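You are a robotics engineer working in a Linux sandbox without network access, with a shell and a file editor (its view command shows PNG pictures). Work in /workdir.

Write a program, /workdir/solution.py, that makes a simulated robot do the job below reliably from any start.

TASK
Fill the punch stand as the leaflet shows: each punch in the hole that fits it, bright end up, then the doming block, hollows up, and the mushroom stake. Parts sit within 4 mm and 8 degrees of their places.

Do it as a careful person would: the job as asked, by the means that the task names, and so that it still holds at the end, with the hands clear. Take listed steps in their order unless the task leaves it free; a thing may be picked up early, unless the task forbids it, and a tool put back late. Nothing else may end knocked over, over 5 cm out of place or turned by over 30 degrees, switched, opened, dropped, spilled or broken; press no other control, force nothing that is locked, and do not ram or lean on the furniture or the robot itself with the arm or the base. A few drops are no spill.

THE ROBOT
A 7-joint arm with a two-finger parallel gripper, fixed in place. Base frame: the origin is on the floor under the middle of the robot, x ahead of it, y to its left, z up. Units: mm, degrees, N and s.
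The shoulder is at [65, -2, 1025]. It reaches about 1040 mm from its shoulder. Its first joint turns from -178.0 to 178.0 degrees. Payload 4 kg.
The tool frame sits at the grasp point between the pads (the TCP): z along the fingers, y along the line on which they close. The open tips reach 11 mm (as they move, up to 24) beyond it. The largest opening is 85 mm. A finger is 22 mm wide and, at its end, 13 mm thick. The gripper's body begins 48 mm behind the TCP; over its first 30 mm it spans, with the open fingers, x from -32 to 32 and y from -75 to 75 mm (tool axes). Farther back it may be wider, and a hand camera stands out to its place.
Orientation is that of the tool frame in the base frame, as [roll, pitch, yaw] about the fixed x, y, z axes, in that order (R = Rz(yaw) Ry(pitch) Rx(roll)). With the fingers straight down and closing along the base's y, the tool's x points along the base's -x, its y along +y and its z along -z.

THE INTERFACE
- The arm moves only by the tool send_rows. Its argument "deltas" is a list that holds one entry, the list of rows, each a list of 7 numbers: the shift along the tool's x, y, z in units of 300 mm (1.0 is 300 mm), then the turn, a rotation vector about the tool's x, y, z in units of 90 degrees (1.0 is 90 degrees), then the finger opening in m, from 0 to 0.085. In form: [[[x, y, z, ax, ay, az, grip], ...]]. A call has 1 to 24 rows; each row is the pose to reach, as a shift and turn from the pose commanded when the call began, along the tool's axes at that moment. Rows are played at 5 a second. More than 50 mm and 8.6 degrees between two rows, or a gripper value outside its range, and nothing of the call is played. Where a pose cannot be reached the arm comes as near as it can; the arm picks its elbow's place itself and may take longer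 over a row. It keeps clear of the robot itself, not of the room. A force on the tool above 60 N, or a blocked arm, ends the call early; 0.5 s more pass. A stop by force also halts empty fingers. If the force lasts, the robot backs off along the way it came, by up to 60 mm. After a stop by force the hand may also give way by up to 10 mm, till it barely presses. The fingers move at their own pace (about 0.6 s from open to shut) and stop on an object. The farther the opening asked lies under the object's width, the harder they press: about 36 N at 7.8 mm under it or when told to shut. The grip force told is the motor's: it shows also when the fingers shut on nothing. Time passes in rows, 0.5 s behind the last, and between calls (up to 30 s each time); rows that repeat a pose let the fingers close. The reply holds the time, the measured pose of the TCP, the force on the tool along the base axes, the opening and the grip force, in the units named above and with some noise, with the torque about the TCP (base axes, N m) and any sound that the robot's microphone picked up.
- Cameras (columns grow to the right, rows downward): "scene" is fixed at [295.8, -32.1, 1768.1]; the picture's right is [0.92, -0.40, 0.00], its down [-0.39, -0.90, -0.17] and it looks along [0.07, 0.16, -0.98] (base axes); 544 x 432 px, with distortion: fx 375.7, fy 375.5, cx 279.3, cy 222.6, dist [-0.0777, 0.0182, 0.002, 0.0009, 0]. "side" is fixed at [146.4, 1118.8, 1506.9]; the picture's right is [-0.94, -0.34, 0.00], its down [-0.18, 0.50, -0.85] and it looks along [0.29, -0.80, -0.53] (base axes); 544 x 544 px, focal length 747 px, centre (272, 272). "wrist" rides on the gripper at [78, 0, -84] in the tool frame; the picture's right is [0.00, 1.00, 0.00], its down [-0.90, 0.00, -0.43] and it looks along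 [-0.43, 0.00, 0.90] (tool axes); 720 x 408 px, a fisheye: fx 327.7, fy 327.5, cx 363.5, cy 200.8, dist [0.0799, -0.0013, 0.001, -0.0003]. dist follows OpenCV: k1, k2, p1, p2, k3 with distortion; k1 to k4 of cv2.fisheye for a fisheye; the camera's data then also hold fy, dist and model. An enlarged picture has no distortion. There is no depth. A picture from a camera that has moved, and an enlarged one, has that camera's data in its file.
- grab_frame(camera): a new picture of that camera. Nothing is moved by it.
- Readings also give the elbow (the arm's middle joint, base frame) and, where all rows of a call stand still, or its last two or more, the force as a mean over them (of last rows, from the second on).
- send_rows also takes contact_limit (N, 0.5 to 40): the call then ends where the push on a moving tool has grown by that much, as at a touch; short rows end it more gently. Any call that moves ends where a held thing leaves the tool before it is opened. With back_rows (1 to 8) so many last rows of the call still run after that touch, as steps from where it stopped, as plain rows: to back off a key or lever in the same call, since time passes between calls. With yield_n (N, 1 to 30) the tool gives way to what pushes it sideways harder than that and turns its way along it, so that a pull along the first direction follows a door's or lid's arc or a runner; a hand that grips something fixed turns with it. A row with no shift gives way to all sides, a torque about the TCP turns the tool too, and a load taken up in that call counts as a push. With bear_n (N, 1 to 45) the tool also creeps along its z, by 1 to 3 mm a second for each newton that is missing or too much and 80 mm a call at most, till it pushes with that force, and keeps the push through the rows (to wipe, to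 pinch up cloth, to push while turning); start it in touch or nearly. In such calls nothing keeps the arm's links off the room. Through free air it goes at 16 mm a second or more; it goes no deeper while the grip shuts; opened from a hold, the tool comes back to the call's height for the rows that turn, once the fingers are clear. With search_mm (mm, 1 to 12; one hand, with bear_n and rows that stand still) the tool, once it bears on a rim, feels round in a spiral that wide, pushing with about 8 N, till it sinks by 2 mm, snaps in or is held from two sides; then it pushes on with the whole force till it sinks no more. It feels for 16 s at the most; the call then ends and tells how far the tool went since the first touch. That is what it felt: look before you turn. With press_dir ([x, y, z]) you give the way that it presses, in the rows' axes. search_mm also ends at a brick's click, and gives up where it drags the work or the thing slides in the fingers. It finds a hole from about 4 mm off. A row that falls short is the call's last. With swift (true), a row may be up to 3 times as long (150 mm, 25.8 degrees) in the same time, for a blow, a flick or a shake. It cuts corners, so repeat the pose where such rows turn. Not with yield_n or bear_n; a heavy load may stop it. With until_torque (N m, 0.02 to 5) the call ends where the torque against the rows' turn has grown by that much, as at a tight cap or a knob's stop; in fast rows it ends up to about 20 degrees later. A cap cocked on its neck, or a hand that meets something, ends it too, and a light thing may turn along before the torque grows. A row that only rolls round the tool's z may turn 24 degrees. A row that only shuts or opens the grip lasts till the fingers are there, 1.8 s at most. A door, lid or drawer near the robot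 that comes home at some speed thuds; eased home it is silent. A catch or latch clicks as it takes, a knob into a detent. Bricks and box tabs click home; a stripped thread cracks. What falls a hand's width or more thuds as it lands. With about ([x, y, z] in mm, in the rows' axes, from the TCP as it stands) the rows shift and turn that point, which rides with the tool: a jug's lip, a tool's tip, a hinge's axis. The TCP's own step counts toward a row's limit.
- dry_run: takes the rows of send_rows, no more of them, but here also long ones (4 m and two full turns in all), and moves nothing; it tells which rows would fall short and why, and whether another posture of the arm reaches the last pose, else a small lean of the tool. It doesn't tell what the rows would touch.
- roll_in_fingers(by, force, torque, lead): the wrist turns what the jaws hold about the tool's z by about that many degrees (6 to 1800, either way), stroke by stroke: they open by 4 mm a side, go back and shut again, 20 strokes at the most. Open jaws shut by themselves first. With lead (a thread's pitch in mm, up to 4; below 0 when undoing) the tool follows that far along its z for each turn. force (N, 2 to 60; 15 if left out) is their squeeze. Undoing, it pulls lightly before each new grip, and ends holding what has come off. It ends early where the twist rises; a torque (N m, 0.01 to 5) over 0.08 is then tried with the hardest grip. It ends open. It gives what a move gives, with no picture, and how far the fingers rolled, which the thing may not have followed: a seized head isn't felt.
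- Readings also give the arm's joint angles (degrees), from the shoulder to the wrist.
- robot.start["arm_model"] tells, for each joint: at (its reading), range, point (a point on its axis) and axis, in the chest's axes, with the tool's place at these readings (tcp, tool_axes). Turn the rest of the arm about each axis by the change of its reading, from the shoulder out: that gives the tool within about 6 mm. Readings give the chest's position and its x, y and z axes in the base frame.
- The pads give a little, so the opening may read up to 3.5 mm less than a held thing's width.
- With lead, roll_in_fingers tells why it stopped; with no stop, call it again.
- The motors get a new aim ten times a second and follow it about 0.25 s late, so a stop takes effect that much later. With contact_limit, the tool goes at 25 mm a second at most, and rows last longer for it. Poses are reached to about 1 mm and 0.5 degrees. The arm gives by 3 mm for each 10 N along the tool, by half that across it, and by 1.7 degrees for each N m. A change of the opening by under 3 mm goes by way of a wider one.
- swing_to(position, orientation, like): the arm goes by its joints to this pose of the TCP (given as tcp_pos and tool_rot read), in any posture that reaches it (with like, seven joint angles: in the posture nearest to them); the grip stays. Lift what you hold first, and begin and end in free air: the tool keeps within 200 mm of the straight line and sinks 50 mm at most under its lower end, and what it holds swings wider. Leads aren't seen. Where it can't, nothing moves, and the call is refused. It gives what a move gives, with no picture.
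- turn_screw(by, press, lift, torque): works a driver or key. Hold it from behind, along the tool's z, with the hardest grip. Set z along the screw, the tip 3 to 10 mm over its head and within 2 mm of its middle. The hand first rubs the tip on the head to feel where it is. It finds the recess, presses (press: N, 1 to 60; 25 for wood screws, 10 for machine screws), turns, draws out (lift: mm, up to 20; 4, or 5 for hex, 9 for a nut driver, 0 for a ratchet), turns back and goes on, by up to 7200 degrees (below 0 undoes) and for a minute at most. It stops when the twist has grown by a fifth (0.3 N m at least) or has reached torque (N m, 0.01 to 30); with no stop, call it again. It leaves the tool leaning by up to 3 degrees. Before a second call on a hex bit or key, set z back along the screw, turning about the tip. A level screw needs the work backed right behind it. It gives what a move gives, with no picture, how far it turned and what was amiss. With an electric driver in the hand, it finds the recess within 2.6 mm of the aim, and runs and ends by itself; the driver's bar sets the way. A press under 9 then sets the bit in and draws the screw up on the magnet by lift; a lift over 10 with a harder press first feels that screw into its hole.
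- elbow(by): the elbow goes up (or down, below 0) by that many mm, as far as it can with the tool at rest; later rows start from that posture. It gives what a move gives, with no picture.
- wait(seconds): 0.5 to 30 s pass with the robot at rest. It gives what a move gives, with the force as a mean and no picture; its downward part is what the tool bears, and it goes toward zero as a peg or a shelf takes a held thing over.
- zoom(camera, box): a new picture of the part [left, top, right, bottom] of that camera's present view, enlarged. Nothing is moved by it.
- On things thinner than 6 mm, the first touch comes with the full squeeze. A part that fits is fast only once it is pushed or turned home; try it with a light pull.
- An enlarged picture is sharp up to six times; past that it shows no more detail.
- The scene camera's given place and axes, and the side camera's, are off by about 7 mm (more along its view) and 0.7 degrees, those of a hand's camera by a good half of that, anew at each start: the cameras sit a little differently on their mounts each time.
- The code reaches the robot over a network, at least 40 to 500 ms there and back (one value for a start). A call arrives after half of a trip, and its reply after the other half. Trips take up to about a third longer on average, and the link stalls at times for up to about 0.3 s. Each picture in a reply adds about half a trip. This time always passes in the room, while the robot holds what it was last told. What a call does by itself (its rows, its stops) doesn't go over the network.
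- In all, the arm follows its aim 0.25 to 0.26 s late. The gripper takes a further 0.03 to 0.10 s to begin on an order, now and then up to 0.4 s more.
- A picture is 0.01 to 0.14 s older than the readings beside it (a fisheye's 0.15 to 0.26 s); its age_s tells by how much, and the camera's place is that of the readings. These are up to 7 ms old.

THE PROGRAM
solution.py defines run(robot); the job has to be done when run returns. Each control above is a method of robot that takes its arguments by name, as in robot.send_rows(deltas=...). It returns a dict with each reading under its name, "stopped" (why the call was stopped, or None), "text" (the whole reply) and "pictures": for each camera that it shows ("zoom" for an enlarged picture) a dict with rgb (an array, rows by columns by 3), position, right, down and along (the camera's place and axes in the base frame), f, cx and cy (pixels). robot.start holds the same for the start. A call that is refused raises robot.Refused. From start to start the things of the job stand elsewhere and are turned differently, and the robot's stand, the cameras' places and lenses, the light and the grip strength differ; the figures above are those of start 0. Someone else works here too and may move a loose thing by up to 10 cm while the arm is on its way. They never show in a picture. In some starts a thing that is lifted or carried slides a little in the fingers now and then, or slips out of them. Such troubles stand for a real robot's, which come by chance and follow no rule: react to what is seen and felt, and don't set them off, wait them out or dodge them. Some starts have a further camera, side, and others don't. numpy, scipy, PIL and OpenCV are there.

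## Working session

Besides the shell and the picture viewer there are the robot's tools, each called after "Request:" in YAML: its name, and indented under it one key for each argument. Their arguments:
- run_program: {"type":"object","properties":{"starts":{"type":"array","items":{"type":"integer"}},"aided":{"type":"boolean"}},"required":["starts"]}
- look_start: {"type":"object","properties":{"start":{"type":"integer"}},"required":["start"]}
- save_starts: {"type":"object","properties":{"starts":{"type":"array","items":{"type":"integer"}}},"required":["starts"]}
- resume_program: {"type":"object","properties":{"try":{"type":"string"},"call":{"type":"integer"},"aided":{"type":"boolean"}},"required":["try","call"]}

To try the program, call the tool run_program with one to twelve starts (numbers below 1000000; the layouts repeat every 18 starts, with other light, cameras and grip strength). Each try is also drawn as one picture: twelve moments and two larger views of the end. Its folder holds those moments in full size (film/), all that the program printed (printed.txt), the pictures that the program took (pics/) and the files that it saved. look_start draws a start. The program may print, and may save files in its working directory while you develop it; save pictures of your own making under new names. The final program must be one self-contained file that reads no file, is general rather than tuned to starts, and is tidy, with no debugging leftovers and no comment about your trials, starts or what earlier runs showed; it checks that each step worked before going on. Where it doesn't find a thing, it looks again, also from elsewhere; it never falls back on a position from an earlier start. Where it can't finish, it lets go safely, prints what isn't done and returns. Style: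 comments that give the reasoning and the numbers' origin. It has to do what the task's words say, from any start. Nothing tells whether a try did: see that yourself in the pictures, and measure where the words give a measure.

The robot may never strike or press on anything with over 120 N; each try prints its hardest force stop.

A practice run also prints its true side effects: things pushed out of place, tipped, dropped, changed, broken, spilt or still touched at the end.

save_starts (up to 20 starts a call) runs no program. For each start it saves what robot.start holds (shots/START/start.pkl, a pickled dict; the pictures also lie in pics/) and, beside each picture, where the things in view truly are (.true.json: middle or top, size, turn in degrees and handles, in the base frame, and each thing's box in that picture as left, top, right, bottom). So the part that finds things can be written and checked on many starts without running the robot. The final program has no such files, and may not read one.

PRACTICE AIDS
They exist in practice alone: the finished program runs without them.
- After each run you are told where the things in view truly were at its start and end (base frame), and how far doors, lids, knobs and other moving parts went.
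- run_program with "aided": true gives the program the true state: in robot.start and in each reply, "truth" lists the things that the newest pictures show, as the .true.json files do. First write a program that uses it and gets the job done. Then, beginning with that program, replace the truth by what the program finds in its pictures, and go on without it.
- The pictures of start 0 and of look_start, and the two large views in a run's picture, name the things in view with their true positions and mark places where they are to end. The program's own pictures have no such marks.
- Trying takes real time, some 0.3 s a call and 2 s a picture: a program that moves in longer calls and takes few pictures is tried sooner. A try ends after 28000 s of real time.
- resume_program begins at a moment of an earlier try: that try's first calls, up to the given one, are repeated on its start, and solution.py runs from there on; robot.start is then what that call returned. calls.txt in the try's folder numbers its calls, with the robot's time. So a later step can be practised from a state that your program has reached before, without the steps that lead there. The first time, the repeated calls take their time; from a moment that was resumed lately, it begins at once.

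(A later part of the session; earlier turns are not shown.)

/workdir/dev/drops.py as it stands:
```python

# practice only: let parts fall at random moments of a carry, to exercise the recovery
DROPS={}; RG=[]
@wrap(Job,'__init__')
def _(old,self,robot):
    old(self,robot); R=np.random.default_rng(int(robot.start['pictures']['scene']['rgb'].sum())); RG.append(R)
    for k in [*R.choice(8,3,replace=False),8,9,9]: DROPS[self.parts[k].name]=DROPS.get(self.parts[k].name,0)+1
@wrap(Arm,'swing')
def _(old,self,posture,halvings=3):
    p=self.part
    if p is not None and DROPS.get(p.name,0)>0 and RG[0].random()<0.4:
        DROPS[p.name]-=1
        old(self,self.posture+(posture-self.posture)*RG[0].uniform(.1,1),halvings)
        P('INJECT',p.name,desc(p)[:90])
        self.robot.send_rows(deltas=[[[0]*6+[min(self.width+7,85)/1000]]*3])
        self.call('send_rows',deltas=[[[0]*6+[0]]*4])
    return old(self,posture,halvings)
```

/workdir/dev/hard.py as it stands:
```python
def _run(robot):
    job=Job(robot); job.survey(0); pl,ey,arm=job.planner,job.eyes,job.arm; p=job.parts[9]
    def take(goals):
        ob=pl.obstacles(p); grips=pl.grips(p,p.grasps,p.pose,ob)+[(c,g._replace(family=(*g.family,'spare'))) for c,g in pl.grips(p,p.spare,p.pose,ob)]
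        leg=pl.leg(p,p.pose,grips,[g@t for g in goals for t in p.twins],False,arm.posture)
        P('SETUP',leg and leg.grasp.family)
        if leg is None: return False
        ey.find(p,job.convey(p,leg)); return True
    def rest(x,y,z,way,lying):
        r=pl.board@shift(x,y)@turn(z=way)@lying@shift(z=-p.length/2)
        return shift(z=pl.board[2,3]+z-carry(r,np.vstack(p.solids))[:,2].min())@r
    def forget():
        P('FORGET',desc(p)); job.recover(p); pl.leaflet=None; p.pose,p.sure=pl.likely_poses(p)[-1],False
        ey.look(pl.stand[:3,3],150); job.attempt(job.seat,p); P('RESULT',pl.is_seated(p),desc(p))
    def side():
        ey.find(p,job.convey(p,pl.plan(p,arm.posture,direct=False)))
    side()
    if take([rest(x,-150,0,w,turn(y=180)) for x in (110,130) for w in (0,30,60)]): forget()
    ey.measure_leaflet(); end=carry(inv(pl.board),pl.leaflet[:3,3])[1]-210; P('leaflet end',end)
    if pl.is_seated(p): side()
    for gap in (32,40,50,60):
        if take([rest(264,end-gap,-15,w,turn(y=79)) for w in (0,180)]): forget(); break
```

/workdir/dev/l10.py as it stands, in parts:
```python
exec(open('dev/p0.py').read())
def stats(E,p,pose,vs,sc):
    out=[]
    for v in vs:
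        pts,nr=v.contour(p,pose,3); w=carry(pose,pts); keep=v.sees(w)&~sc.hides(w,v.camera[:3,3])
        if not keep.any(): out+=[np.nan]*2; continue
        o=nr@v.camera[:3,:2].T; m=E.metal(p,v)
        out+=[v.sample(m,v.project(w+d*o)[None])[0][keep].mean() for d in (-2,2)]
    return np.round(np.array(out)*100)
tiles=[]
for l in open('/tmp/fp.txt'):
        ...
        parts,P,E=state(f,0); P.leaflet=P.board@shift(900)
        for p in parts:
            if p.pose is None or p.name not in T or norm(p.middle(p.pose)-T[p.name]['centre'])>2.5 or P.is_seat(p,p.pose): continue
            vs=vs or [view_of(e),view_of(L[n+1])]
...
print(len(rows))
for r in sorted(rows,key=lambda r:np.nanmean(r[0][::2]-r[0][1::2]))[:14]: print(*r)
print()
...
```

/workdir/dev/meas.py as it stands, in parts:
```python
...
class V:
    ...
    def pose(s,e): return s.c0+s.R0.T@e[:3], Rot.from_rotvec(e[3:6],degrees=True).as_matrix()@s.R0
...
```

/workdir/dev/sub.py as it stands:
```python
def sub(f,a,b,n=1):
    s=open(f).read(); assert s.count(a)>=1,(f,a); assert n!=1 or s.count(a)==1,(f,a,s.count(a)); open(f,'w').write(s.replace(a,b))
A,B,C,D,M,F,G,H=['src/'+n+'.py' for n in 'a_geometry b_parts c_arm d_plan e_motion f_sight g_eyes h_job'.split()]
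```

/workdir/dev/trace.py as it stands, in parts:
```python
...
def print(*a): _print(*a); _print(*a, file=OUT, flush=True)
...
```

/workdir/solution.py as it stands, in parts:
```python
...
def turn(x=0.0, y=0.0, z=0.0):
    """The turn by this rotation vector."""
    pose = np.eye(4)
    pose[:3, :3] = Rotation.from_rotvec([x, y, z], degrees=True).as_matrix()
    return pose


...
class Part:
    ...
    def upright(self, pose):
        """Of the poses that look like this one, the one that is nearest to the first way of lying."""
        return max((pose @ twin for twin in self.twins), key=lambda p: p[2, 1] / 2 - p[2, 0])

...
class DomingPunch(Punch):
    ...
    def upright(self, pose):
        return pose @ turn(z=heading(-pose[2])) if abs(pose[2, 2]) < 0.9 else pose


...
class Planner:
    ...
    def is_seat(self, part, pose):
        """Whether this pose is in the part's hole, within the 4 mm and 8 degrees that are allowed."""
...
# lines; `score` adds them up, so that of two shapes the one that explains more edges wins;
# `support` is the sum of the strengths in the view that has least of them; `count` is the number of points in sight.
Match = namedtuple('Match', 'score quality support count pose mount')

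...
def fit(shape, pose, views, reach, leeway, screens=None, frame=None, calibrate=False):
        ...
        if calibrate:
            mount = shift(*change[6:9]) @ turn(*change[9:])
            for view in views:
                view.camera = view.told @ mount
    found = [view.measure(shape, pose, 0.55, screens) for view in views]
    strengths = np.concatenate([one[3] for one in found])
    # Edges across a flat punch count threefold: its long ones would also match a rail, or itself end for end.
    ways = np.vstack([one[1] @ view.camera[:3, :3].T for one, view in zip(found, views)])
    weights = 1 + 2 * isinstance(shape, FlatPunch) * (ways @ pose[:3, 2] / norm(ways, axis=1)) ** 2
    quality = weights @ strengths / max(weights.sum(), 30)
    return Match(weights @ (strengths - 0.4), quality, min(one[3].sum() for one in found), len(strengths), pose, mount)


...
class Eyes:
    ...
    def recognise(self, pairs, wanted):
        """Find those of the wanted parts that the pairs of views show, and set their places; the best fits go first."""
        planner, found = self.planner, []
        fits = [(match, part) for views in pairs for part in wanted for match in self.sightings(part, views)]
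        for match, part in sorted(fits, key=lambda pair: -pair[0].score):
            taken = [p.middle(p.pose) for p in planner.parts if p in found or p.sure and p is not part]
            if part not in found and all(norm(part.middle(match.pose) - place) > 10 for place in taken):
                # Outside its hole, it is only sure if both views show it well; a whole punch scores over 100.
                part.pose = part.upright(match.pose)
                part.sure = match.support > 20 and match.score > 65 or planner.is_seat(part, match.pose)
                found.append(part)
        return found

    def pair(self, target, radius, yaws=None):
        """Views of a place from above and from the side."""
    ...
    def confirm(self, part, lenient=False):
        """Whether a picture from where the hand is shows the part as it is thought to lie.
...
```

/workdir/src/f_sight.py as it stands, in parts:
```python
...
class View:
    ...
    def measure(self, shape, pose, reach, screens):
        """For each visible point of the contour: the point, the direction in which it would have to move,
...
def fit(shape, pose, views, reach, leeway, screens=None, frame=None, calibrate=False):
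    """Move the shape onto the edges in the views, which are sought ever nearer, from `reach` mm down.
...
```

View /tmp/l.png

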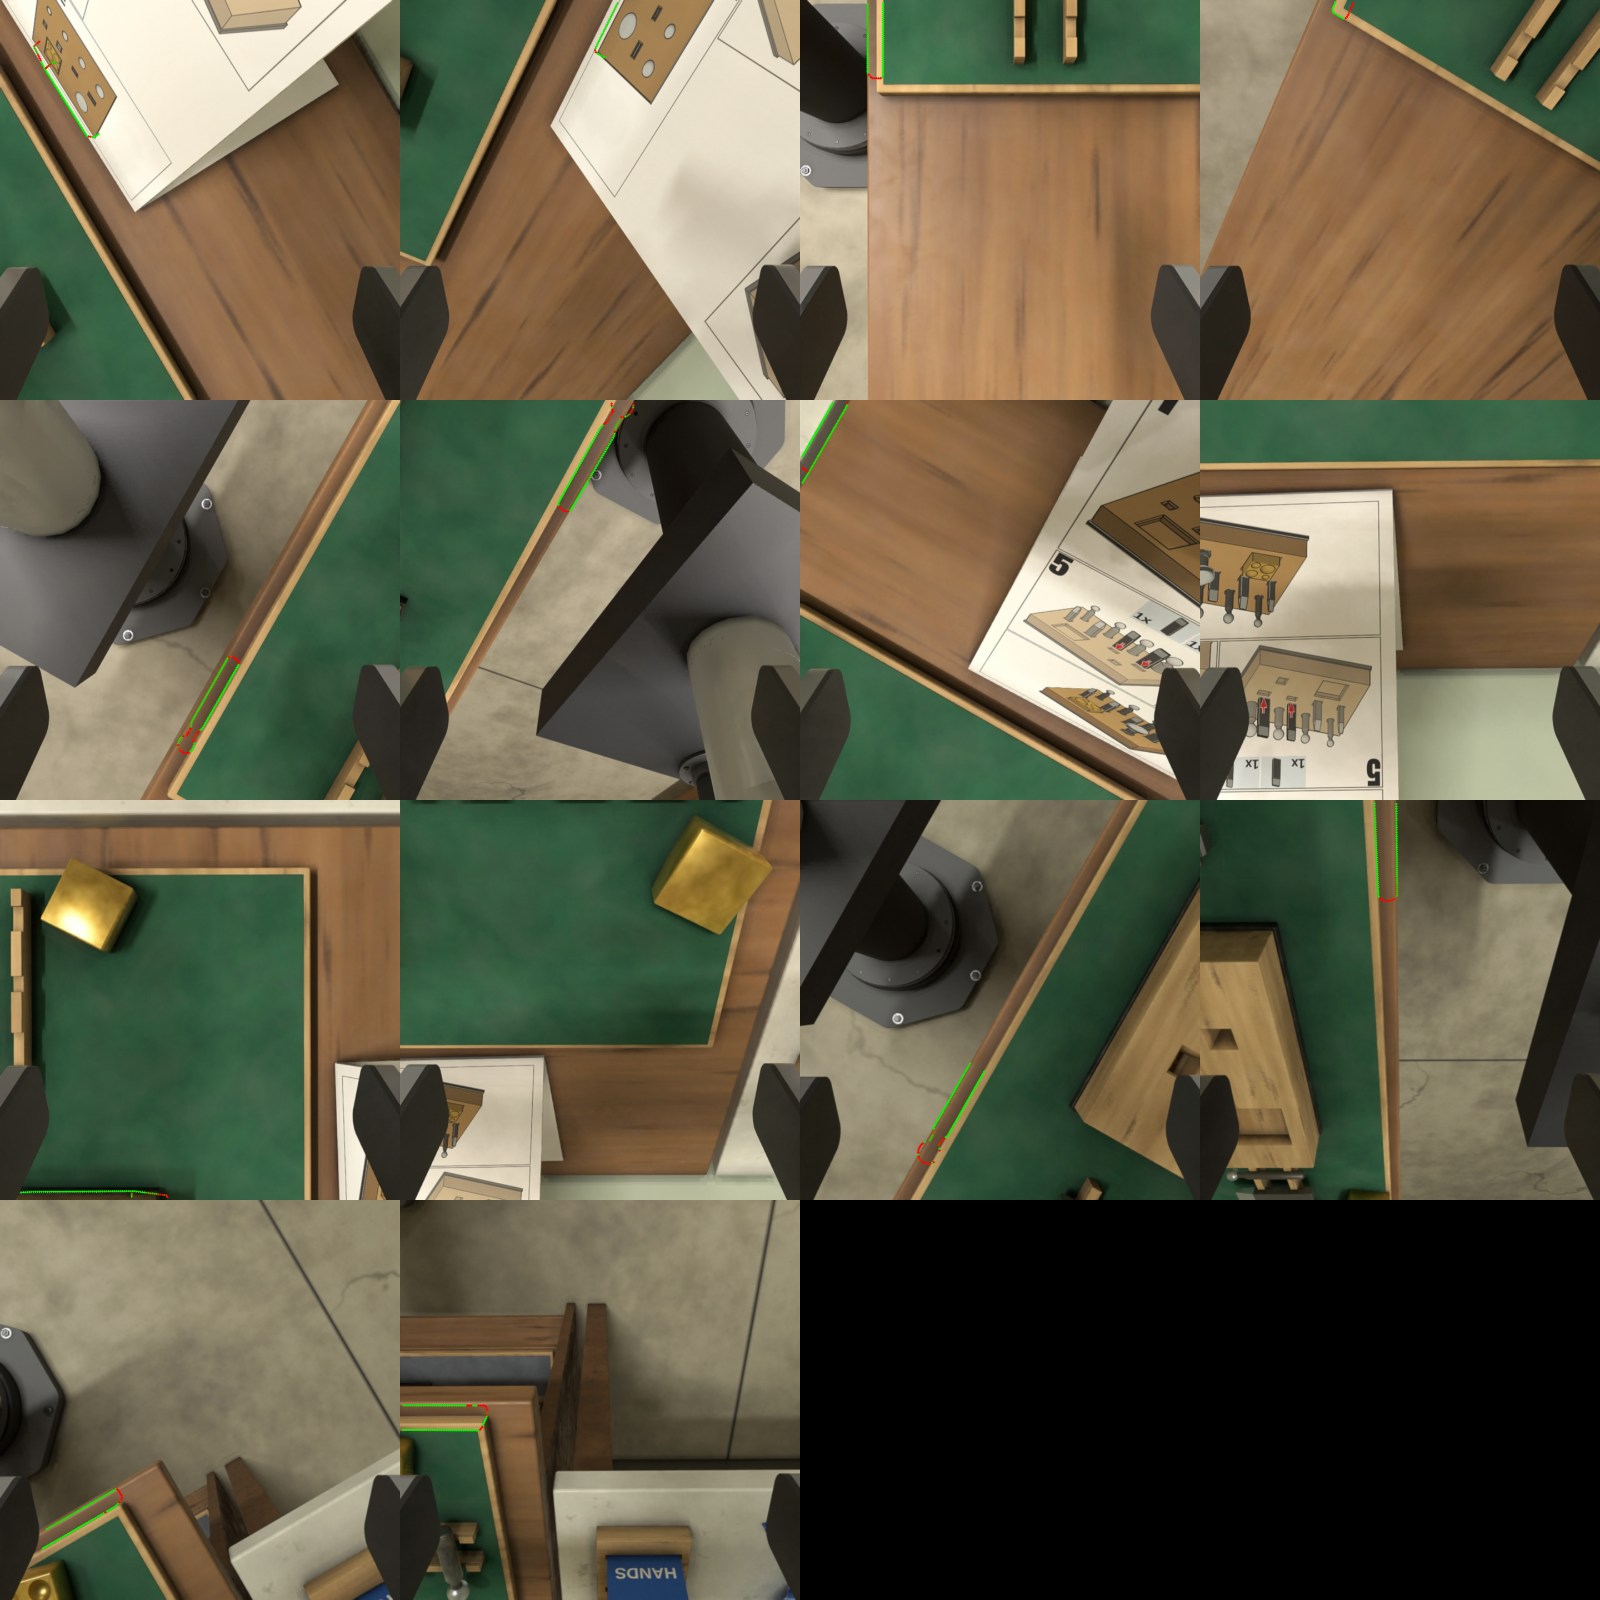

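```bash
cd /workdir; export OMP_NUM_THREADS=1 OPENBLAS_NUM_THREADS=1; pkill -f l7.py; awk '{print $5}' /tmp/new2.txt | sort | uniq -c; grep -v " ok " /tmp/new2.txt; python3 - <<'E'
s=open('dev/l10.py').read()
a=s.index('def stats'); b=s.index('tiles=[]')
s=s[:a]+'''def stats(E,p,pose,vs,sc):
    m=fit(p,pose,vs,1.5,(1,1,1,1,1,1),sc); pose=m.pose
    found=[v.measure(p,pose,0.55,sc) for v in vs]; st=np.concatenate([o[3] for o in found])
    ways=np.vstack([o[1]@v.camera[:3,:3].T for o,v in zip(found,vs)]); c=(ways@pose[:3,2]/norm(ways,axis=1))**2
    return np.array([100*(c@st)/max(c.sum(),1),c@st,c.sum(),m.quality*100,m.score]).round()
'''+s[b:s.index('for r in sorted(rows')]+'''
for r in sorted(rows,key=lambda r:r[0][0])[:16]: print(*r)
print()
for r in sorted(rows,key=lambda r:r[0][1])[:12]: print(*r)
'''
s=s.replace("for p in parts:\n            if p.pose is None","for p in parts[:8]:\n            if p.pose is None")
open('dev/l10.py','w').write(s)
E
timeout 575 python3 dev/l10.py
```

```text
      1 MISS
    132 ok
010_start50 33 broad_pl 143 MISS 0
F 020_start828319 16 narrow 50 0.73 28 [49. 10. 21. 71. 47.]
F 020_start828319 26 narrow 45 0.74 11 [50.  7. 13. 74. 45.]
F 020_start828319 30 tiny 83 0.72 88 [21.  6. 28. 72. 83.]
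F 020_start828319 36 narrow 42 0.77 0 [ 9.  0.  6. 77. 36.]
F 020_start828319 38 broad 37 0.82 0 [54.  3.  5. 82. 36.]
F 011_start57 15 small 84 0.79 83 [18.  3. 16. 79. 84.]
F 011_start57 19 broad 83 0.75 82 [34.  6. 17. 71. 74.]
378
[ 45.  15.  34.  74. 108.] 011_start49 50 narrow liner
[ 46.  16.  34.  75. 110.] 011_start49 49 narrow liner
[52. 10. 20. 78. 82.] 023_start3 13 tiny doming punch
[ 57.  21.  37.  76. 114.] 012_start67 13 narrow liner
[ 58.  36.  63.  73. 130.] 011_start49 50 broad planisher
[ 59.  40.  69.  76. 115.] 012_start67 7 big doming punch
[ 61.  21.  34.  82. 111.] 023_start13 9 tiny doming punch
[ 62.  28.  45.  78. 105.] 011_start49 25 small doming punch
[ 63.  43.  68.  75. 111.] 011_start49 7 big doming punch
[ 64.  37.  57.  73. 129.] 010_start41 39 slim planisher
[ 64.  41.  64.  80. 169.] 016_start473333 48 slim planisher
[ 65.  44.  68.  75. 113.] 010_start49 7 big doming punch
[ 65.  22.  34.  81. 102.] 011_start49 31 small doming punch
[ 66.  34.  52.  78. 150.] 016_start251103 24 broad planisher
[ 67.  24.  36.  81. 108.] 010_start49 9 tiny doming punch
[67. 19. 29. 80. 95.] 011_start49 49 tiny doming punch

[52. 10. 20. 78. 82.] 023_start3 13 tiny doming punch
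[ 45.  15.  34.  74. 108.] 011_start49 50 narrow liner
[ 46.  16.  34.  75. 110.] 011_start49 49 narrow liner
[75. 17. 22. 82. 86.] 011_start49 51 medium doming punch
[ 69.  18.  26.  82. 104.] 010_start49 11 narrow liner
[ 72.  18.  26.  89. 115.] 012_start57 17 medium doming punch
[67. 19. 29. 80. 95.] 011_start49 49 tiny doming punch
[68. 20. 29. 79. 94.] 011_start49 50 tiny doming punch
[ 78.  21.  27.  81. 105.] 010_start37 11 tiny doming punch
[ 87.  21.  24.  89. 148.] 010_start37 64 slim planisher
[73. 21. 29. 79. 95.] 011_start49 43 tiny doming punch
[74. 21. 28. 80. 97.] 011_start49 44 tiny doming punch
```

```bash
cd /workdir; export OMP_NUM_THREADS=1 OPENBLAS_NUM_THREADS=1; python3 - <<'E'
exec(open('dev/sub.py').read())
sub(F,'''# `support` is the sum of the strengths in the view that has least of them; `count` is the number of points in sight.
Match = namedtuple('Match', 'score quality support count pose mount')''','''# `support` is the sum of the strengths in the view that has least of them, `ends` their sum on
# the lines across the shape's length; `count` is the number of points in sight.
Match = namedtuple('Match', 'score quality support ends count pose mount')''')
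sub(F,'''    weights = 1 + 2 * isinstance(shape, FlatPunch) * (ways @ pose[:3, 2] / norm(ways, axis=1)) ** 2
''','''    across = (ways @ pose[:3, 2] / norm(ways, axis=1)) ** 2
    weights = 1 + 2 * isinstance(shape, FlatPunch) * across
''')
sub(F,'''    return Match(weights @ (strengths - 0.4), quality, min(one[3].sum() for one in found), len(strengths), pose, mount)
''','''    support = min(one[3].sum() for one in found)
    return Match(weights @ (strengths - 0.4), quality, support, across @ strengths, len(strengths), pose, mount)
''')
sub(G,'''                # Outside its hole, it is only sure if both views show it well; a whole punch scores over 100.
                part.pose = part.upright(match.pose)
                part.sure = match.support > 20 and match.score > 65 or planner.is_seat(part, match.pose)
''','''                part.pose = part.upright(match.pose)
                # Outside its hole, it is only sure if both views show it well; a whole punch scores over 100.
                # The bench has many long edges, so a lying punch must show its ends too: 24 points or more.
                is_strip = isinstance(part, Punch) and abs(match.pose[2, 2]) < 0.7 and match.ends < 12
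                part.sure = match.support > 20 and match.score > 65 and not is_strip or planner.is_seat(part, match.pose)
''')
sub(G,'''                part.sure = match.support > 20 and match.score > 65 and not is_strip or planner.is_seat(part, match.pose)
''','''                is_clear = match.support > 20 and match.score > 65 and not is_strip
                part.sure = is_clear or planner.is_seat(part, match.pose)
''')
sub(G,"must show its ends too: 24 points or more.","must show its ends too, or half of their 24 points.")
sub('dev/hard.py',"    if take([rest(x,-150,0,w,turn(y=180)) for x in (110,130) for w in (0,30,60)]): forget()","""    globals()['LEAST_SLOPE']=0.1
    ok=take([rest(x,y,0,w,turn(y=180)) for x,y in ((120,-160),(100,170),(0,180),(-130,170)) for w in (0,30,60)])
    globals()['LEAST_SLOPE']=0.28
    if ok: forget()""")
E
awk 'length>120{print FILENAME": "FNR}' src/*.py; cat src/*.py dev/trace.py dev/hard.py > solution.py; python3 -c "import solution"
```

```text
(no output)
```

Request:
run_program:
  starts: [13,3]
  aided: true

```text
start 13: the program ran to its end; ended at 885 s after 393 calls; force stops 0; side effects: none; picture: runs/024_start13/film.png
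truly, at the start (base frame, mm): medium doming punch middle [407.0, 528.0, 767.0], turned -90.0 degrees; narrow liner middle [394.0, 481.0, 763.0], turned 90.0 degrees; broad planisher middle [402.0, 433.0, 763.0], turned -90.0 degrees; tiny doming punch middle [403.0, 384.0, 764.0], turned -90.0 degrees; wide liner middle [402.0, 19.0, 765.0], turned -90.0 degrees; big doming punch middle [389.0, -31.0, 769.0], turned 90.0 degrees; slim planisher middle [400.0, -77.0, 762.0], turned -90.0 degrees; small doming punch middle [389.0, -126.0, 765.0], turned 90.0 degrees; doming block middle [459.0, 599.0, 743.0], turned 5.0 degrees; mushroom stake middle [547.0, -28.0, 791.0], turned -90.0 degrees; punch stand middle [427.0, 202.0, 767.0], turned -90.0 degrees; green work board middle [452.0, 202.0, 749.0], turned -90.0 degrees
truly, at the end (base frame, mm): medium doming punch middle [407.0, 528.0, 767.0], turned -90.0 degrees; narrow liner middle [394.0, 481.0, 763.0], turned 90.0 degrees; broad planisher middle [402.0, 433.0, 763.0], turned -90.0 degrees; tiny doming punch middle [403.0, 384.0, 764.0], turned -90.0 degrees; wide liner middle [402.0, 19.0, 765.0], turned -90.0 degrees; big doming punch middle [389.0, -31.0, 769.0], turned 90.0 degrees; slim planisher middle [400.0, -77.0, 762.0], turned -90.0 degrees; small doming punch middle [389.0, -126.0, 765.0], turned 90.0 degrees; doming block middle [459.0, 599.0, 743.0], turned 5.0 degrees; mushroom stake middle [377.0, 147.0, 806.0], turned 180.0 degrees; punch stand middle [427.0, 202.0, 767.0], turned -90.0 degrees; green work board middle [452.0, 202.0, 749.0], turned -90.0 degrees; leaflet middle [760.0, 212.0, 863.0], turned -88.0 degrees

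start 3: the program ran to its end; ended at 1049 s after 431 calls; force stops 0; side effects: none; picture: runs/024_start3/film.png
truly, at the start (base frame, mm): medium doming punch middle [457.0, 378.0, 767.0], turned -90.0 degrees; narrow liner middle [444.0, 331.0, 763.0], turned 90.0 degrees; broad planisher middle [452.0, 283.0, 763.0], turned -90.0 degrees; tiny doming punch middle [453.0, 234.0, 764.0], turned -90.0 degrees; wide liner middle [452.0, -131.0, 765.0], turned -90.0 degrees; big doming punch middle [439.0, -181.0, 769.0], turned 90.0 degrees; slim planisher middle [450.0, -227.0, 762.0], turned -90.0 degrees; small doming punch middle [439.0, -276.0, 765.0], turned 90.0 degrees; doming block middle [348.0, 334.0, 758.0], turned 166.0 degrees; mushroom stake middle [597.0, -178.0, 791.0], turned -90.0 degrees
truly, at the end (base frame, mm): medium doming punch middle [457.0, 378.0, 767.0], turned -90.0 degrees; narrow liner middle [444.0, 331.0, 763.0], turned 90.0 degrees; broad planisher middle [452.0, 283.0, 763.0], turned -90.0 degrees; tiny doming punch middle [453.0, 234.0, 764.0], turned -90.0 degrees; wide liner middle [452.0, -131.0, 765.0], turned -90.0 degrees; big doming punch middle [439.0, -181.0, 769.0], turned 90.0 degrees; slim planisher middle [450.0, -227.0, 762.0], turned -90.0 degrees; small doming punch middle [439.0, -276.0, 765.0], turned 90.0 degrees; doming block middle [348.0, 334.0, 758.0], turned 166.0 degrees; mushroom stake middle [428.0, -3.0, 806.0], turned -91.0 degrees; punch stand middle [477.0, 52.0, 767.0], turned -90.0 degrees; green work board middle [502.0, 52.0, 749.0], turned -90.0 degrees; leaflet middle [819.0, 32.0, 863.0], turned -92.0 degrees
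```

```bash
cd /workdir && cp bak/final_c.py solution.py; cat > dev/brief.sh <<'E'
for d in runs/$1*; do echo $d; cut -c1-${2:-170} $d/trace.txt | grep -v "^          \(tiny\|small\|medium\|big\|narrow\|wide\|slim\|broad\|doming\)\|FINAL\|stop send\|confirm.* ok\|lifted\|lowered True\|stand ok\|bench\|recognise\|grasp #"; done
E
sh dev/brief.sh 024
```

```text
runs/024_start13
          mushroom sta [(117, 0.89, 105), (117, 0.89, 105)] at [546.7 -27.9 791.4] board [  93.7 -230.7   46.5] axis [-0. -0.  1.] sure True err [-0.3  0.1  0.4] tilt 0 y
 181.1 PLAN mushroom stake REST (180, 45, False) tip [12.7 59.3] cost 1.0 short 0.0 [-29.  51.   4.  79. -41.  81. 141.] [62. 63.  9. 59. 27. 68. 65.] 1 s
          mushroom sta [(149, 0.86, 131), (149, 0.86, 131)] at [539.2 400.9 760.4] board [ 88.3 198.1  15.5] axis [-0.7  0.7  0.2] sure True err [ 0.2 -0.1 -0.6] tilt 80 
 265.2 SETUP (0, 105, True, 'spare')
          mushroom sta [(88, 0.85, 74), (88, 0.85, 74)] at [573.4  42.6 787.7] board [ 120.7 -160.3   42.9] axis [-0. -0. -1.] sure True err [ 0.4 -0.4  0.7] tilt 180 yaw
 327.3 FORGET at [573.4  42.6 787.7] board [ 120.7 -160.3   42.9] axis [-0. -0. -1.] sure True err [ 0.4 -0.4  0.7] tilt 180 yaw -88.0
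          mushroom sta [(88, 0.79, 65), (88, 0.79, 65)] at [573.2  42.5 788.5] board [ 120.6 -160.5   43.6] axis [ 0.  0. -1.] sure True err [ 0.2 -0.5  1.5] tilt 180 yaw
 357.5 PLAN mushroom stake REST (180, 120, False, 'spare') tip [ 6.1 14.5] cost 1.0 short 4.0 [-37.  64. -16.  70. -37.  84. -46.] [  59.   67.   -7.   55.   47.   78. -1
          mushroom sta [(145, 0.84, 131), (140, 0.82, 135)] at [540.9 404.9 760.7] board [ 90.  202.1  15.8] axis [ 0.7 -0.7  0.2] sure True err [-0.1 -0.1 -0.3] tilt 80 
 420.5 PLAN mushroom stake seat (0, 45, False) tip [ 7.1 64.9] cost 1.5 short 0.0 [ 16.  71. -15.  36. -17.  88. -64.] [  50.   42.    1.   96.   27.   80. -154.] 0 s
 479.0 RESULT True at [377.4 146.7 806.6] board [-74.8 -55.3  61.7] axis [0. 0. 1.] sure True err [-0.6 -0.3  0.6] tilt 0 yaw 88.0
 513.4 leaflet end -204.61764215283193
 513.4 PLAN mushroom stake REST (270, 30, True) tip [ 9.  56.4] cost 1.0 short 0.0 [ 22.  40.   9.  86. -12.  84.  -8.] [  67.   70.    9.   53.   39.   78. -123.] 1 s
          mushroom sta [(150, 0.87, 126), (150, 0.87, 126)] at [540.6 403.1 760.2] board [ 89.7 200.3  15.3] axis [-0.7  0.7  0.2] sure True err [ 0.6  0.1 -0.8] tilt 80 
 573.8 SETUP None
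 573.8 SETUP (345, 75, True, 'spare')
          mushroom sta [(118, 0.77, 112), (118, 0.77, 112)] at [718.6 -43.2 743.6] board [ 265.5 -246.9   -1.3] axis [-1.  -0.   0.2] sure True err [ 0.6 -0.2 -1.4] tilt 
 638.8 FORGET at [718.6 -43.2 743.6] board [ 265.5 -246.9   -1.3] axis [-1.  -0.   0.2] sure True err [ 0.6 -0.2 -1.4] tilt 80 yaw 90.0
          mushroom sta [(6, 0.5, 10), (6, 0.48, 12)] NOT FOUND
          mushroom sta [(14, 0.69, 16), (14, 0.69, 16)] NOT FOUND
          mushroom sta [(103, 0.75, 97), (103, 0.75, 97)] at [718.2 -42.9 744.6] board [ 265.1 -246.5   -0.3] axis [-1.  -0.   0.2] sure True err [ 0.2  0.1 -0.4] tilt 80
 756.3 PLAN mushroom stake REST (345, 75, True, 'spare') tip [ 3.9 47. ] cost 2.0 short 0.0 [-11.  58.  10.  56. -30.  69.  25.] [ 40.  48.   8.  82. -24.  40. -21.] 1 s
          mushroom sta [(154, 0.87, 137), (154, 0.87, 137)] at [541.2 402.1 760.7] board [ 90.3 199.3  15.8] axis [-1.  -0.   0.2] sure True err [ 0.2  0.1 -0.3] tilt 80 
 826.3 PLAN mushroom stake seat (0, 45, True) tip [ 7.1 64.9] cost 1.5 short 0.0 [  48.   42.  -15.  107.   81.   36. -128.] [ 41.  43. -14.  96.  34.  84.  19.] 0 s
 883.5 RESULT True at [377.4 146.7 806.6] board [-74.8 -55.3  61.7] axis [0. 0. 1.] sure True err [ 0.4 -0.3  0.6] tilt 0 yaw 180.0
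 883.5 end, cpu 174
runs/024_start3
          mushroom sta [(97, 0.8, 95), (96, 0.79, 93)] at [ 597.5 -177.6  790.8] board [  95.1 -230.1   45.8] axis [-0.  0.  1.] sure True err [ 0.5  0.4 -0.2] tilt 0 yaw
 164.3 PLAN mushroom stake REST (90, 45, True) tip [12.7 59.3] cost 1.0 short 0.0 [10. 49.  1. 85. 49. 65. 51.] [  45.   53.   -2.   83.   46.   54. -121.] 2 s
          mushroom sta [(134, 0.81, 130), (133, 0.8, 123)] at [591.6 255.  760.4] board [ 90.3 202.5  15.5] axis [-0.7  0.7  0.2] sure True err [ 0.6 -0.  -0.6] tilt 80 y
 244.9 SETUP (0, 105, True, 'spare')
          mushroom sta [(91, 0.82, 73), (91, 0.82, 73)] at [371.4 222.  787.8] board [-130.   170.1   42.8] axis [-0.  0. -1.] sure True err [0.4 0.  0.8] tilt 180 yaw -3
 313.0 FORGET at [371.4 222.  787.8] board [-130.   170.1   42.8] axis [-0.  0. -1.] sure True err [0.4 0.  0.8] tilt 180 yaw -31.0
          mushroom sta [(-14, 0.33, 26), (-15, 0.33, 28)] NOT FOUND
          mushroom sta [(9, 0.54, 14), (9, 0.54, 14)] NOT FOUND
          mushroom sta [(26, 0.49, 47), (26, 0.49, 47)] NOT FOUND
          mushroom sta [(14, 0.58, 19), (14, 0.58, 19)] NOT FOUND
          mushroom sta [(-12, 0.26, 8), (-12, 0.26, 8)] NOT FOUND
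          mushroom sta [(10, 0.6, 2), (10, 0.6, 2)] NOT FOUND
          mushroom sta [(0, 0.0, 0), (0, 0.0, 0)] NOT FOUND
          mushroom sta [(16, 0.58, 20), (16, 0.58, 20)] NOT FOUND
          mushroom sta [(11, 0.49, 8), (11, 0.49, 8)] NOT FOUND
          mushroom sta [(-2, 0.15, 0), (-2, 0.15, 0)] NOT FOUND
          mushroom sta [(61, 0.73, 68), (61, 0.73, 68)] at [371.3 222.  787.6] board [-130.1  170.1   42.7] axis [-0.  0. -1.] sure False err [0.3 0.  0.6] tilt 180 yaw -
          mushroom sta [(74, 0.79, 72), (74, 0.78, 71)] at [371.1 222.  788.3] board [-130.2  170.    43.4] axis [ 0.  0. -1.] sure True err [0.1 0.  1.3] tilt 180 yaw -3
 652.2 PLAN mushroom stake REST (90, 120, False, 'spare') tip [ 6.1 14.5] cost 1.0 short 4.0 [ -4.  63. -17.  71. -21.  96. -35.] [-64.  57. -17.  85. -34.  52. 123.] 2 s
          mushroom sta [(127, 0.79, 124), (126, 0.78, 126)] at [ 551.3 -267.1  760.6] board [  48.7 -319.5   15.6] axis [0.7 0.7 0.2] sure True err [-0.7 -0.1 -0.4] tilt 
 711.8 PLAN mushroom stake seat (0, 45, False) tip [ 7.1 64.9] cost 1.5 short 0.0 [-4. 64. 12. 49. 17. 87. 52.] [-31.  37.   2. 108. -41.  69. 150.] 0 s
 758.4 RESULT True at [427.2  -3.  806.6] board [-74.8 -55.1  61.7] axis [ 0. -0.  1.] sure True err [-0.8 -0.   0.6] tilt 0 yaw -90.0
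 758.4 leaflet end -227.61741711575226
 758.4 PLAN mushroom stake REST (0, 45, False) tip [12.7 59.3] cost 1.0 short 0.0 [-35.  39.   2. 104. -38.  73. 150.] [51. 53. 10. 83. 36. 50. 65.] 2 s
          mushroom sta [(141, 0.83, 131), (141, 0.83, 131)] at [591.2 251.7 760.4] board [ 89.9 199.2  15.5] axis [-0.7  0.7  0.2] sure True err [ 0.2 -0.3 -0.6] tilt 80 
 811.3 SETUP None
 811.3 SETUP None
 811.3 SETUP (0, 45, True)
          mushroom sta [(113, 0.75, 118), (113, 0.75, 118)] at [ 766.2 -226.2  744.6] board [ 263.8 -279.2   -0.4] axis [-1.  -0.   0.2] sure True err [ 0.2 -0.2 -0.4] ti
 883.8 FORGET at [ 766.2 -226.2  744.6] board [ 263.8 -279.2   -0.4] axis [-1.  -0.   0.2] sure True err [ 0.2 -0.2 -0.4] tilt 80 yaw -29.0
          mushroom sta [(9, 0.55, 1), (9, 0.53, 1)] NOT FOUND
          mushroom sta [(6, 0.58, 8), (4, 0.51, 6)] NOT FOUND
          mushroom sta [(108, 0.72, 115), (108, 0.72, 115)] at [ 766.1 -226.3  745.3] board [ 263.6 -279.2    0.4] axis [-1.  -0.   0.2] sure True err [ 0.1 -0.3  0.3] ti
 999.6 PLAN mushroom stake seat (0, 45, False) tip [ 7.1 64.9] cost 1.5 short 0.0 [-27.  49.   3.  90. 116. -24.  83.] [-29.  37.   4. 108. 138. -70. -29.] 0 s
1048.1 RESULT True at [427.2  -3.  806.6] board [-74.8 -55.1  61.7] axis [ 0. -0.  1.] sure True err [-0.8 -0.   0.6] tilt 0 yaw -91.0
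1048.1 end, cpu 279
```

```bash
cd /workdir && mkdir -p bak/src_d && cp src/*.py bak/src_d/ && cat src/*.py dev/trace.py dev/drops.py > solution.py; python3 -c "import solution"; df -h /workdir | tail -1
```

```text
/dev/vda        252G  3.5G   78G   5% /
```

Request:
run_program:
  starts: [1,2,5,6,9,14]
  aided: true

```text
start 1: the program ran to its end; ended at 1322 s after 685 calls; force stops 0; side effects: none; picture: runs/025_start1/film.png
truly, at the start (base frame, mm): medium doming punch middle [507.0, 528.0, 767.0], turned -90.0 degrees; narrow liner middle [494.0, 481.0, 763.0], turned 90.0 degrees; broad planisher middle [502.0, 433.0, 763.0], turned -90.0 degrees; tiny doming punch middle [503.0, 384.0, 764.0], turned -90.0 degrees; wide liner middle [502.0, 19.0, 765.0], turned -90.0 degrees; big doming punch middle [489.0, -31.0, 769.0], turned 90.0 degrees; slim planisher middle [500.0, -77.0, 762.0], turned -90.0 degrees; small doming punch middle [489.0, -126.0, 765.0], turned 90.0 degrees; doming block middle [408.0, 412.0, 758.0], turned 79.0 degrees; mushroom stake middle [647.0, -28.0, 791.0], turned -90.0 degrees; punch stand middle [527.0, 202.0, 767.0], turned -90.0 degrees; green work board middle [552.0, 202.0, 749.0], turned -90.0 degrees
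truly, at the end (base frame, mm): medium doming punch middle [574.0, 178.0, 810.0], turned 21.0 degrees; narrow liner middle [528.0, 293.0, 806.0], turned -90.0 degrees; broad planisher middle [527.0, 127.0, 809.0], turned -90.0 degrees; tiny doming punch middle [573.0, 287.0, 806.0], turned -116.0 degrees; wide liner middle [528.0, 242.0, 809.0], turned -90.0 degrees; big doming punch middle [574.0, 117.0, 813.0], turned -41.0 degrees; slim planisher middle [528.0, 187.0, 806.0], turned -90.0 degrees; small doming punch middle [574.0, 235.0, 808.0], turned 23.0 degrees; doming block middle [477.0, 254.0, 793.0], turned -90.0 degrees; mushroom stake middle [478.0, 147.0, 806.0], turned -87.0 degrees; punch stand middle [527.0, 202.0, 767.0], turned -90.0 degrees; green work board middle [552.0, 202.0, 749.0], turned -90.0 degrees; leaflet middle [867.0, 177.0, 863.0], turned -88.0 degrees
tiny doming punch: it slipped out of the fingers
small doming punch: it slipped out of the fingers
wide liner: it slipped out of the fingers
doming block: the fingers did not get hold of it
doming block: it slipped out of the fingers
doming block: it slipped out of the fingers
mushroom stake: it slipped out of the fingers
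mushroom stake: it slipped out of the fingers
The stand is filled.

start 2: the program ran to its end; ended at 1443 s after 677 calls; force stops 0; side effects: none; picture: runs/025_start2/film.png
truly, at the start (base frame, mm): medium doming punch middle [557.0, 478.0, 767.0], turned -90.0 degrees; narrow liner middle [544.0, 431.0, 763.0], turned 90.0 degrees; broad planisher middle [552.0, 383.0, 763.0], turned -90.0 degrees; tiny doming punch middle [553.0, 334.0, 764.0], turned -90.0 degrees; wide liner middle [552.0, -31.0, 765.0], turned -90.0 degrees; big doming punch middle [539.0, -81.0, 769.0], turned 90.0 degrees; slim planisher middle [550.0, -127.0, 762.0], turned -90.0 degrees; small doming punch middle [539.0, -176.0, 765.0], turned 90.0 degrees; doming block middle [728.0, 360.0, 758.0], turned -42.0 degrees; mushroom stake middle [697.0, -78.0, 791.0], turned -90.0 degrees
truly, at the end (base frame, mm): medium doming punch middle [624.0, 127.0, 810.0], turned 2.0 degrees; narrow liner middle [577.0, 242.0, 806.0], turned -91.0 degrees; broad planisher middle [578.0, 77.0, 809.0], turned -90.0 degrees; tiny doming punch middle [624.0, 237.0, 806.0], turned -117.0 degrees; wide liner middle [577.0, 193.0, 809.0], turned -90.0 degrees; big doming punch middle [624.0, 67.0, 813.0], turned -41.0 degrees; slim planisher middle [578.0, 137.0, 806.0], turned -90.0 degrees; small doming punch middle [623.0, 184.0, 808.0], turned 2.0 degrees; doming block middle [527.0, 205.0, 793.0], turned -90.0 degrees; mushroom stake middle [528.0, 97.0, 806.0], turned -90.0 degrees; punch stand middle [577.0, 152.0, 767.0], turned -90.0 degrees; green work board middle [602.0, 152.0, 749.0], turned -90.0 degrees; leaflet middle [921.0, 130.0, 863.0], turned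 -92.0 degrees
tiny doming punch: it slipped out of the fingers
small doming punch: it slipped out of the fingers
narrow liner: it slipped out of the fingers
slim planisher: it slipped out of the fingers
slim planisher: it slipped out of the fingers
doming block: it slipped out of the fingers
mushroom stake: it slipped out of the fingers
mushroom stake: it slipped out of the fingers
The stand is filled.

start 5: the program ran to its end; ended at 2061 s after 945 calls; force stops 0; side effects: none; picture: runs/025_start5/film.png
truly, at the start (base frame, mm): medium doming punch middle [507.0, 428.0, 767.0], turned -90.0 degrees; narrow liner middle [494.0, 381.0, 763.0], turned 90.0 degrees; broad planisher middle [502.0, 333.0, 763.0], turned -90.0 degrees; tiny doming punch middle [503.0, 284.0, 764.0], turned -90.0 degrees; wide liner middle [502.0, -81.0, 765.0], turned -90.0 degrees; big doming punch middle [489.0, -131.0, 769.0], turned 90.0 degrees; slim planisher middle [500.0, -177.0, 762.0], turned -90.0 degrees; small doming punch middle [489.0, -226.0, 765.0], turned 90.0 degrees; doming block middle [707.0, 159.0, 758.0], turned -156.0 degrees; mushroom stake middle [647.0, -128.0, 791.0], turned -90.0 degrees; punch stand middle [527.0, 102.0, 767.0], turned -90.0 degrees; green work board middle [552.0, 102.0, 749.0], turned -90.0 degrees
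truly, at the end (base frame, mm): medium doming punch middle [574.0, 78.0, 810.0], turned 1.0 degrees; narrow liner middle [527.0, 193.0, 806.0], turned -90.0 degrees; broad planisher middle [527.0, 27.0, 809.0], turned -90.0 degrees; tiny doming punch middle [574.0, 188.0, 806.0], turned 28.0 degrees; wide liner middle [527.0, 143.0, 809.0], turned -90.0 degrees; big doming punch middle [574.0, 18.0, 813.0], turned -57.0 degrees; slim planisher middle [528.0, 88.0, 806.0], turned -90.0 degrees; small doming punch middle [574.0, 135.0, 808.0], turned -40.0 degrees; doming block middle [477.0, 154.0, 793.0], turned -90.0 degrees; mushroom stake middle [477.0, 47.0, 806.0], turned -180.0 degrees; punch stand middle [527.0, 102.0, 767.0], turned -90.0 degrees; green work board middle [552.0, 102.0, 749.0], turned -90.0 degrees
tiny doming punch: it slipped out of the fingers
big doming punch: it slipped out of the fingers
narrow liner: it slipped out of the fingers
wide liner: it slipped out of the fingers
wide liner: it slipped out of the fingers
wide liner: it slipped out of the fingers
wide liner: it slipped out of the fingers
doming block: it slipped out of the fingers
mushroom stake: it slipped out of the fingers
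mushroom stake: it slipped out of the fingers
mushroom stake: the arm cannot take it anywhere from where it is
mushroom stake: the arm cannot take it anywhere from where it is
The stand is filled.

start 6: the program ran to its end; ended at 2125 s after 962 calls; force stops 0; side effects: none; picture: runs/025_start6/film.png
truly, at the start (base frame, mm): medium doming punch middle [507.0, 528.0, 767.0], turned -90.0 degrees; narrow liner middle [494.0, 481.0, 763.0], turned 90.0 degrees; broad planisher middle [502.0, 433.0, 763.0], turned -90.0 degrees; tiny doming punch middle [503.0, 384.0, 764.0], turned -90.0 degrees; wide liner middle [502.0, 19.0, 765.0], turned -90.0 degrees; big doming punch middle [489.0, -31.0, 769.0], turned 90.0 degrees; slim planisher middle [500.0, -77.0, 762.0], turned -90.0 degrees; small doming punch middle [489.0, -126.0, 765.0], turned 90.0 degrees; doming block middle [630.0, 545.0, 758.0], turned -85.0 degrees; mushroom stake middle [647.0, -28.0, 791.0], turned -90.0 degrees; punch stand middle [527.0, 202.0, 767.0], turned -90.0 degrees; green work board middle [552.0, 202.0, 749.0], turned -90.0 degrees
truly, at the end (base frame, mm): medium doming punch middle [574.0, 178.0, 810.0], turned 21.0 degrees; narrow liner middle [528.0, 293.0, 806.0], turned -89.0 degrees; broad planisher middle [527.0, 127.0, 809.0], turned -90.0 degrees; tiny doming punch middle [574.0, 287.0, 806.0], turned -118.0 degrees; wide liner middle [528.0, 242.0, 809.0], turned -90.0 degrees; big doming punch middle [574.0, 117.0, 813.0], turned -41.0 degrees; slim planisher middle [528.0, 187.0, 806.0], turned -90.0 degrees; small doming punch middle [574.0, 235.0, 808.0], turned -136.0 degrees; doming block middle [478.0, 254.0, 793.0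], turned -90.0 degrees; mushroom stake middle [633.0, -25.0, 800.0], turned -91.0 degrees; punch stand middle [527.0, 202.0, 767.0], turned -90.0 degrees; green work board middle [552.0, 202.0, 749.0], turned -90.0 degrees; leaflet middle [859.0, 232.0, 863.0], turned -90.0 degrees
small doming punch: it slipped out of the fingers
medium doming punch: it slipped out of the fingers
slim planisher: it slipped out of the fingers
doming block: it slipped out of the fingers
mushroom stake: it slipped out of the fingers
mushroom stake: it cannot be found
mushroom stake: it cannot be found
mushroom stake: it cannot be found
mushroom stake: it cannot be found
mushroom stake: it cannot be found
mushroom stake: it cannot be found
Not in place: mushroom stake

start 9: the program ran to its end; ended at 1978 s after 908 calls; force stops 0; side effects: none; picture: runs/025_start9/film.png
truly, at the start (base frame, mm): medium doming punch middle [457.0, 378.0, 767.0], turned -90.0 degrees; narrow liner middle [444.0, 331.0, 763.0], turned 90.0 degrees; broad planisher middle [452.0, 283.0, 763.0], turned -90.0 degrees; tiny doming punch middle [453.0, 234.0, 764.0], turned -90.0 degrees; wide liner middle [452.0, -131.0, 765.0], turned -90.0 degrees; big doming punch middle [439.0, -181.0, 769.0], turned 90.0 degrees; slim planisher middle [450.0, -227.0, 762.0], turned -90.0 degrees; small doming punch middle [439.0, -276.0, 765.0], turned 90.0 degrees; doming block middle [598.0, 318.0, 758.0], turned 83.0 degrees; mushroom stake middle [597.0, -178.0, 791.0], turned -90.0 degrees; blue name plate middle [467.0, 555.0, 766.0], turned -90.0 degrees; punch stand middle [477.0, 52.0, 767.0], turned -90.0 degrees; red name plate middle [515.0, 555.0, 766.0], turned -90.0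 degrees; plate block middle [515.0, 555.0, 740.0], turned -90.0 degrees; green work board middle [502.0, 52.0, 749.0], turned -90.0 degrees; yellow name plate middle [563.0, 555.0, 766.0], turned -90.0 degrees
truly, at the end (base frame, mm): medium doming punch middle [524.0, 27.0, 810.0], turned 69.0 degrees; narrow liner middle [478.0, 142.0, 806.0], turned -88.0 degrees; broad planisher middle [486.0, 399.0, 756.0], turned 40.0 degrees; tiny doming punch middle [524.0, 137.0, 806.0], turned -139.0 degrees; wide liner middle [477.0, 92.0, 809.0], turned -90.0 degrees; big doming punch middle [524.0, -33.0, 813.0], turned -43.0 degrees; slim planisher middle [477.0, 37.0, 806.0], turned -90.0 degrees; small doming punch middle [524.0, 84.0, 808.0], turned -94.0 degrees; doming block middle [428.0, 105.0, 793.0], turned -90.0 degrees; mushroom stake middle [428.0, -3.0, 806.0], turned -180.0 degrees; punch stand middle [477.0, 52.0, 767.0], turned -90.0 degrees; green work board middle [502.0, 52.0, 749.0], turned -90.0 degrees; leaflet middle [814.0, 85.0, 863.0], turned -93.0 degrees
small doming punch: it slipped out of the fingers
medium doming punch: it slipped out of the fingers
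medium doming punch: it slipped out of the fingers
big doming punch: it slipped out of the fingers
wide liner: it slipped out of the fingers
broad planisher: it slipped out of the fingers
broad planisher: it slipped out of the fingers
broad planisher: it slipped out of the fingers
broad planisher: the arm cannot take it anywhere from where it is
broad planisher: the arm cannot take it anywhere from where it is
broad planisher: the arm cannot take it anywhere from where it is
broad planisher: the arm cannot take it anywhere from where it is
broad planisher: the arm cannot take it anywhere from where it is
broad planisher: the arm cannot take it anywhere from where it is
broad planisher: the arm cannot take it anywhere from where it is
broad planisher: the arm cannot take it anywhere from where it is
doming block: it slipped out of the fingers
mushroom stake: it slipped out of the fingers
mushroom stake: it does not seem to lie as it did
mushroom stake: it slipped out of the fingers
mushroom stake: it slipped out of the fingers
broad planisher: the arm cannot take it anywhere from where it is
broad planisher: the arm cannot take it anywhere from where it is
broad planisher: the arm cannot take it anywhere from where it is
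broad planisher: the arm cannot take it anywhere from where it is
Not in place: broad planisher

start 14: the program ran to its end; ended at 1761 s after 843 calls; force stops 0; side effects: ps stake was dropped, not set down; ps die was dropped, not set down; ps tiny doming was dropped, not set down; picture: runs/025_start14/film.png
truly, at the start (base frame, mm): medium doming punch middle [767.0, 50.0, 767.0], turned -135.0 degrees; narrow liner middle [725.0, 26.0, 763.0], turned 45.0 degrees; broad planisher middle [697.0, -13.0, 763.0], turned -135.0 degrees; tiny doming punch middle [663.0, -49.0, 764.0], turned -135.0 degrees; wide liner middle [404.0, -306.0, 765.0], turned -135.0 degrees; big doming punch middle [359.0, -332.0, 769.0], turned 45.0 degrees; slim planisher middle [334.0, -372.0, 762.0], turned -135.0 degrees; small doming punch middle [292.0, -399.0, 765.0], turned 45.0 degrees; doming block middle [609.0, -337.0, 758.0], turned -138.0 degrees; mushroom stake middle [473.0, -442.0, 791.0], turned -135.0 degrees; punch stand middle [551.0, -194.0, 767.0], turned -135.0 degrees; green work board middle [569.0, -212.0, 749.0], turned -135.0 degrees; leaflet middle [810.0, -411.0, 863.0], turned -139.0 degrees
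truly, at the end (base frame, mm): medium doming punch middle [566.0, -245.0, 810.0], turned -45.0 degrees; narrow liner middle [614.0, -132.0, 806.0], turned -135.0 degrees; broad planisher middle [705.0, 3.0, 749.0], turned -48.0 degrees; tiny doming punch middle [641.0, -93.0, 751.0], turned 56.0 degrees; wide liner middle [579.0, -167.0, 809.0], turned -135.0 degrees; big doming punch middle [524.0, -288.0, 813.0], turned -86.0 degrees; slim planisher middle [540.0, -206.0, 806.0], turned -135.0 degrees; small doming punch middle [607.0, -205.0, 808.0], turned -67.0 degrees; doming block middle [552.0, -123.0, 793.0], turned -135.0 degrees; mushroom stake middle [477.0, -199.0, 806.0], turned 135.0 degrees; punch stand middle [551.0, -194.0, 767.0], turned -135.0 degrees; green work board middle [568.0, -212.0, 749.0], turned -135.0 degrees; leaflet middle [827.0, -429.0, 863.0], turned -139.0 degrees
tiny doming punch: it slipped out of the fingers
tiny doming punch: the arm cannot take it anywhere from where it is
tiny doming punch: the arm cannot take it anywhere from where it is
medium doming punch: it slipped out of the fingers
broad planisher: it slipped out of the fingers
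broad planisher: the arm cannot take it anywhere from where it is
broad planisher: the arm cannot take it anywhere from where it is
tiny doming punch: the arm cannot take it anywhere from where it is
tiny doming punch: the arm cannot take it anywhere from where it is
broad planisher: the arm cannot take it anywhere from where it is
broad planisher: the arm cannot take it anywhere from where it is
tiny doming punch: the arm cannot take it anywhere from where it is
tiny doming punch: the arm cannot take it anywhere from where it is
broad planisher: the arm cannot take it anywhere from where it is
broad planisher: the arm cannot take it anywhere from where it is
tiny doming punch: the arm cannot take it anywhere from where it is
tiny doming punch: the arm cannot take it anywhere from where it is
broad planisher: the arm cannot take it anywhere from where it is
broad planisher: the arm cannot take it anywhere from where it is
doming block: it slipped out of the fingers
doming block: it does not seem to lie as it did
doming block: it slipped out of the fingers
mushroom stake: it slipped out of the fingers
mushroom stake: it slipped out of the fingers
mushroom stake: the arm cannot take it anywhere from where it is
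mushroom stake: the arm cannot take it anywhere from where it is
mushroom stake: it slipped out of the fingers
tiny doming punch: the arm cannot take it anywhere from where it is
tiny doming punch: the arm cannot take it anywhere from where it is
broad planisher: the arm cannot take it anywhere from where it is
broad planisher: the arm cannot take it anywhere from where it is
tiny doming punch: the arm cannot take it anywhere from where it is
tiny doming punch: the arm cannot take it anywhere from where it is
broad planisher: the arm cannot take it anywhere from where it is
broad planisher: the arm cannot take it anywhere from where it is
Not in place: tiny doming punch, broad planisher
```

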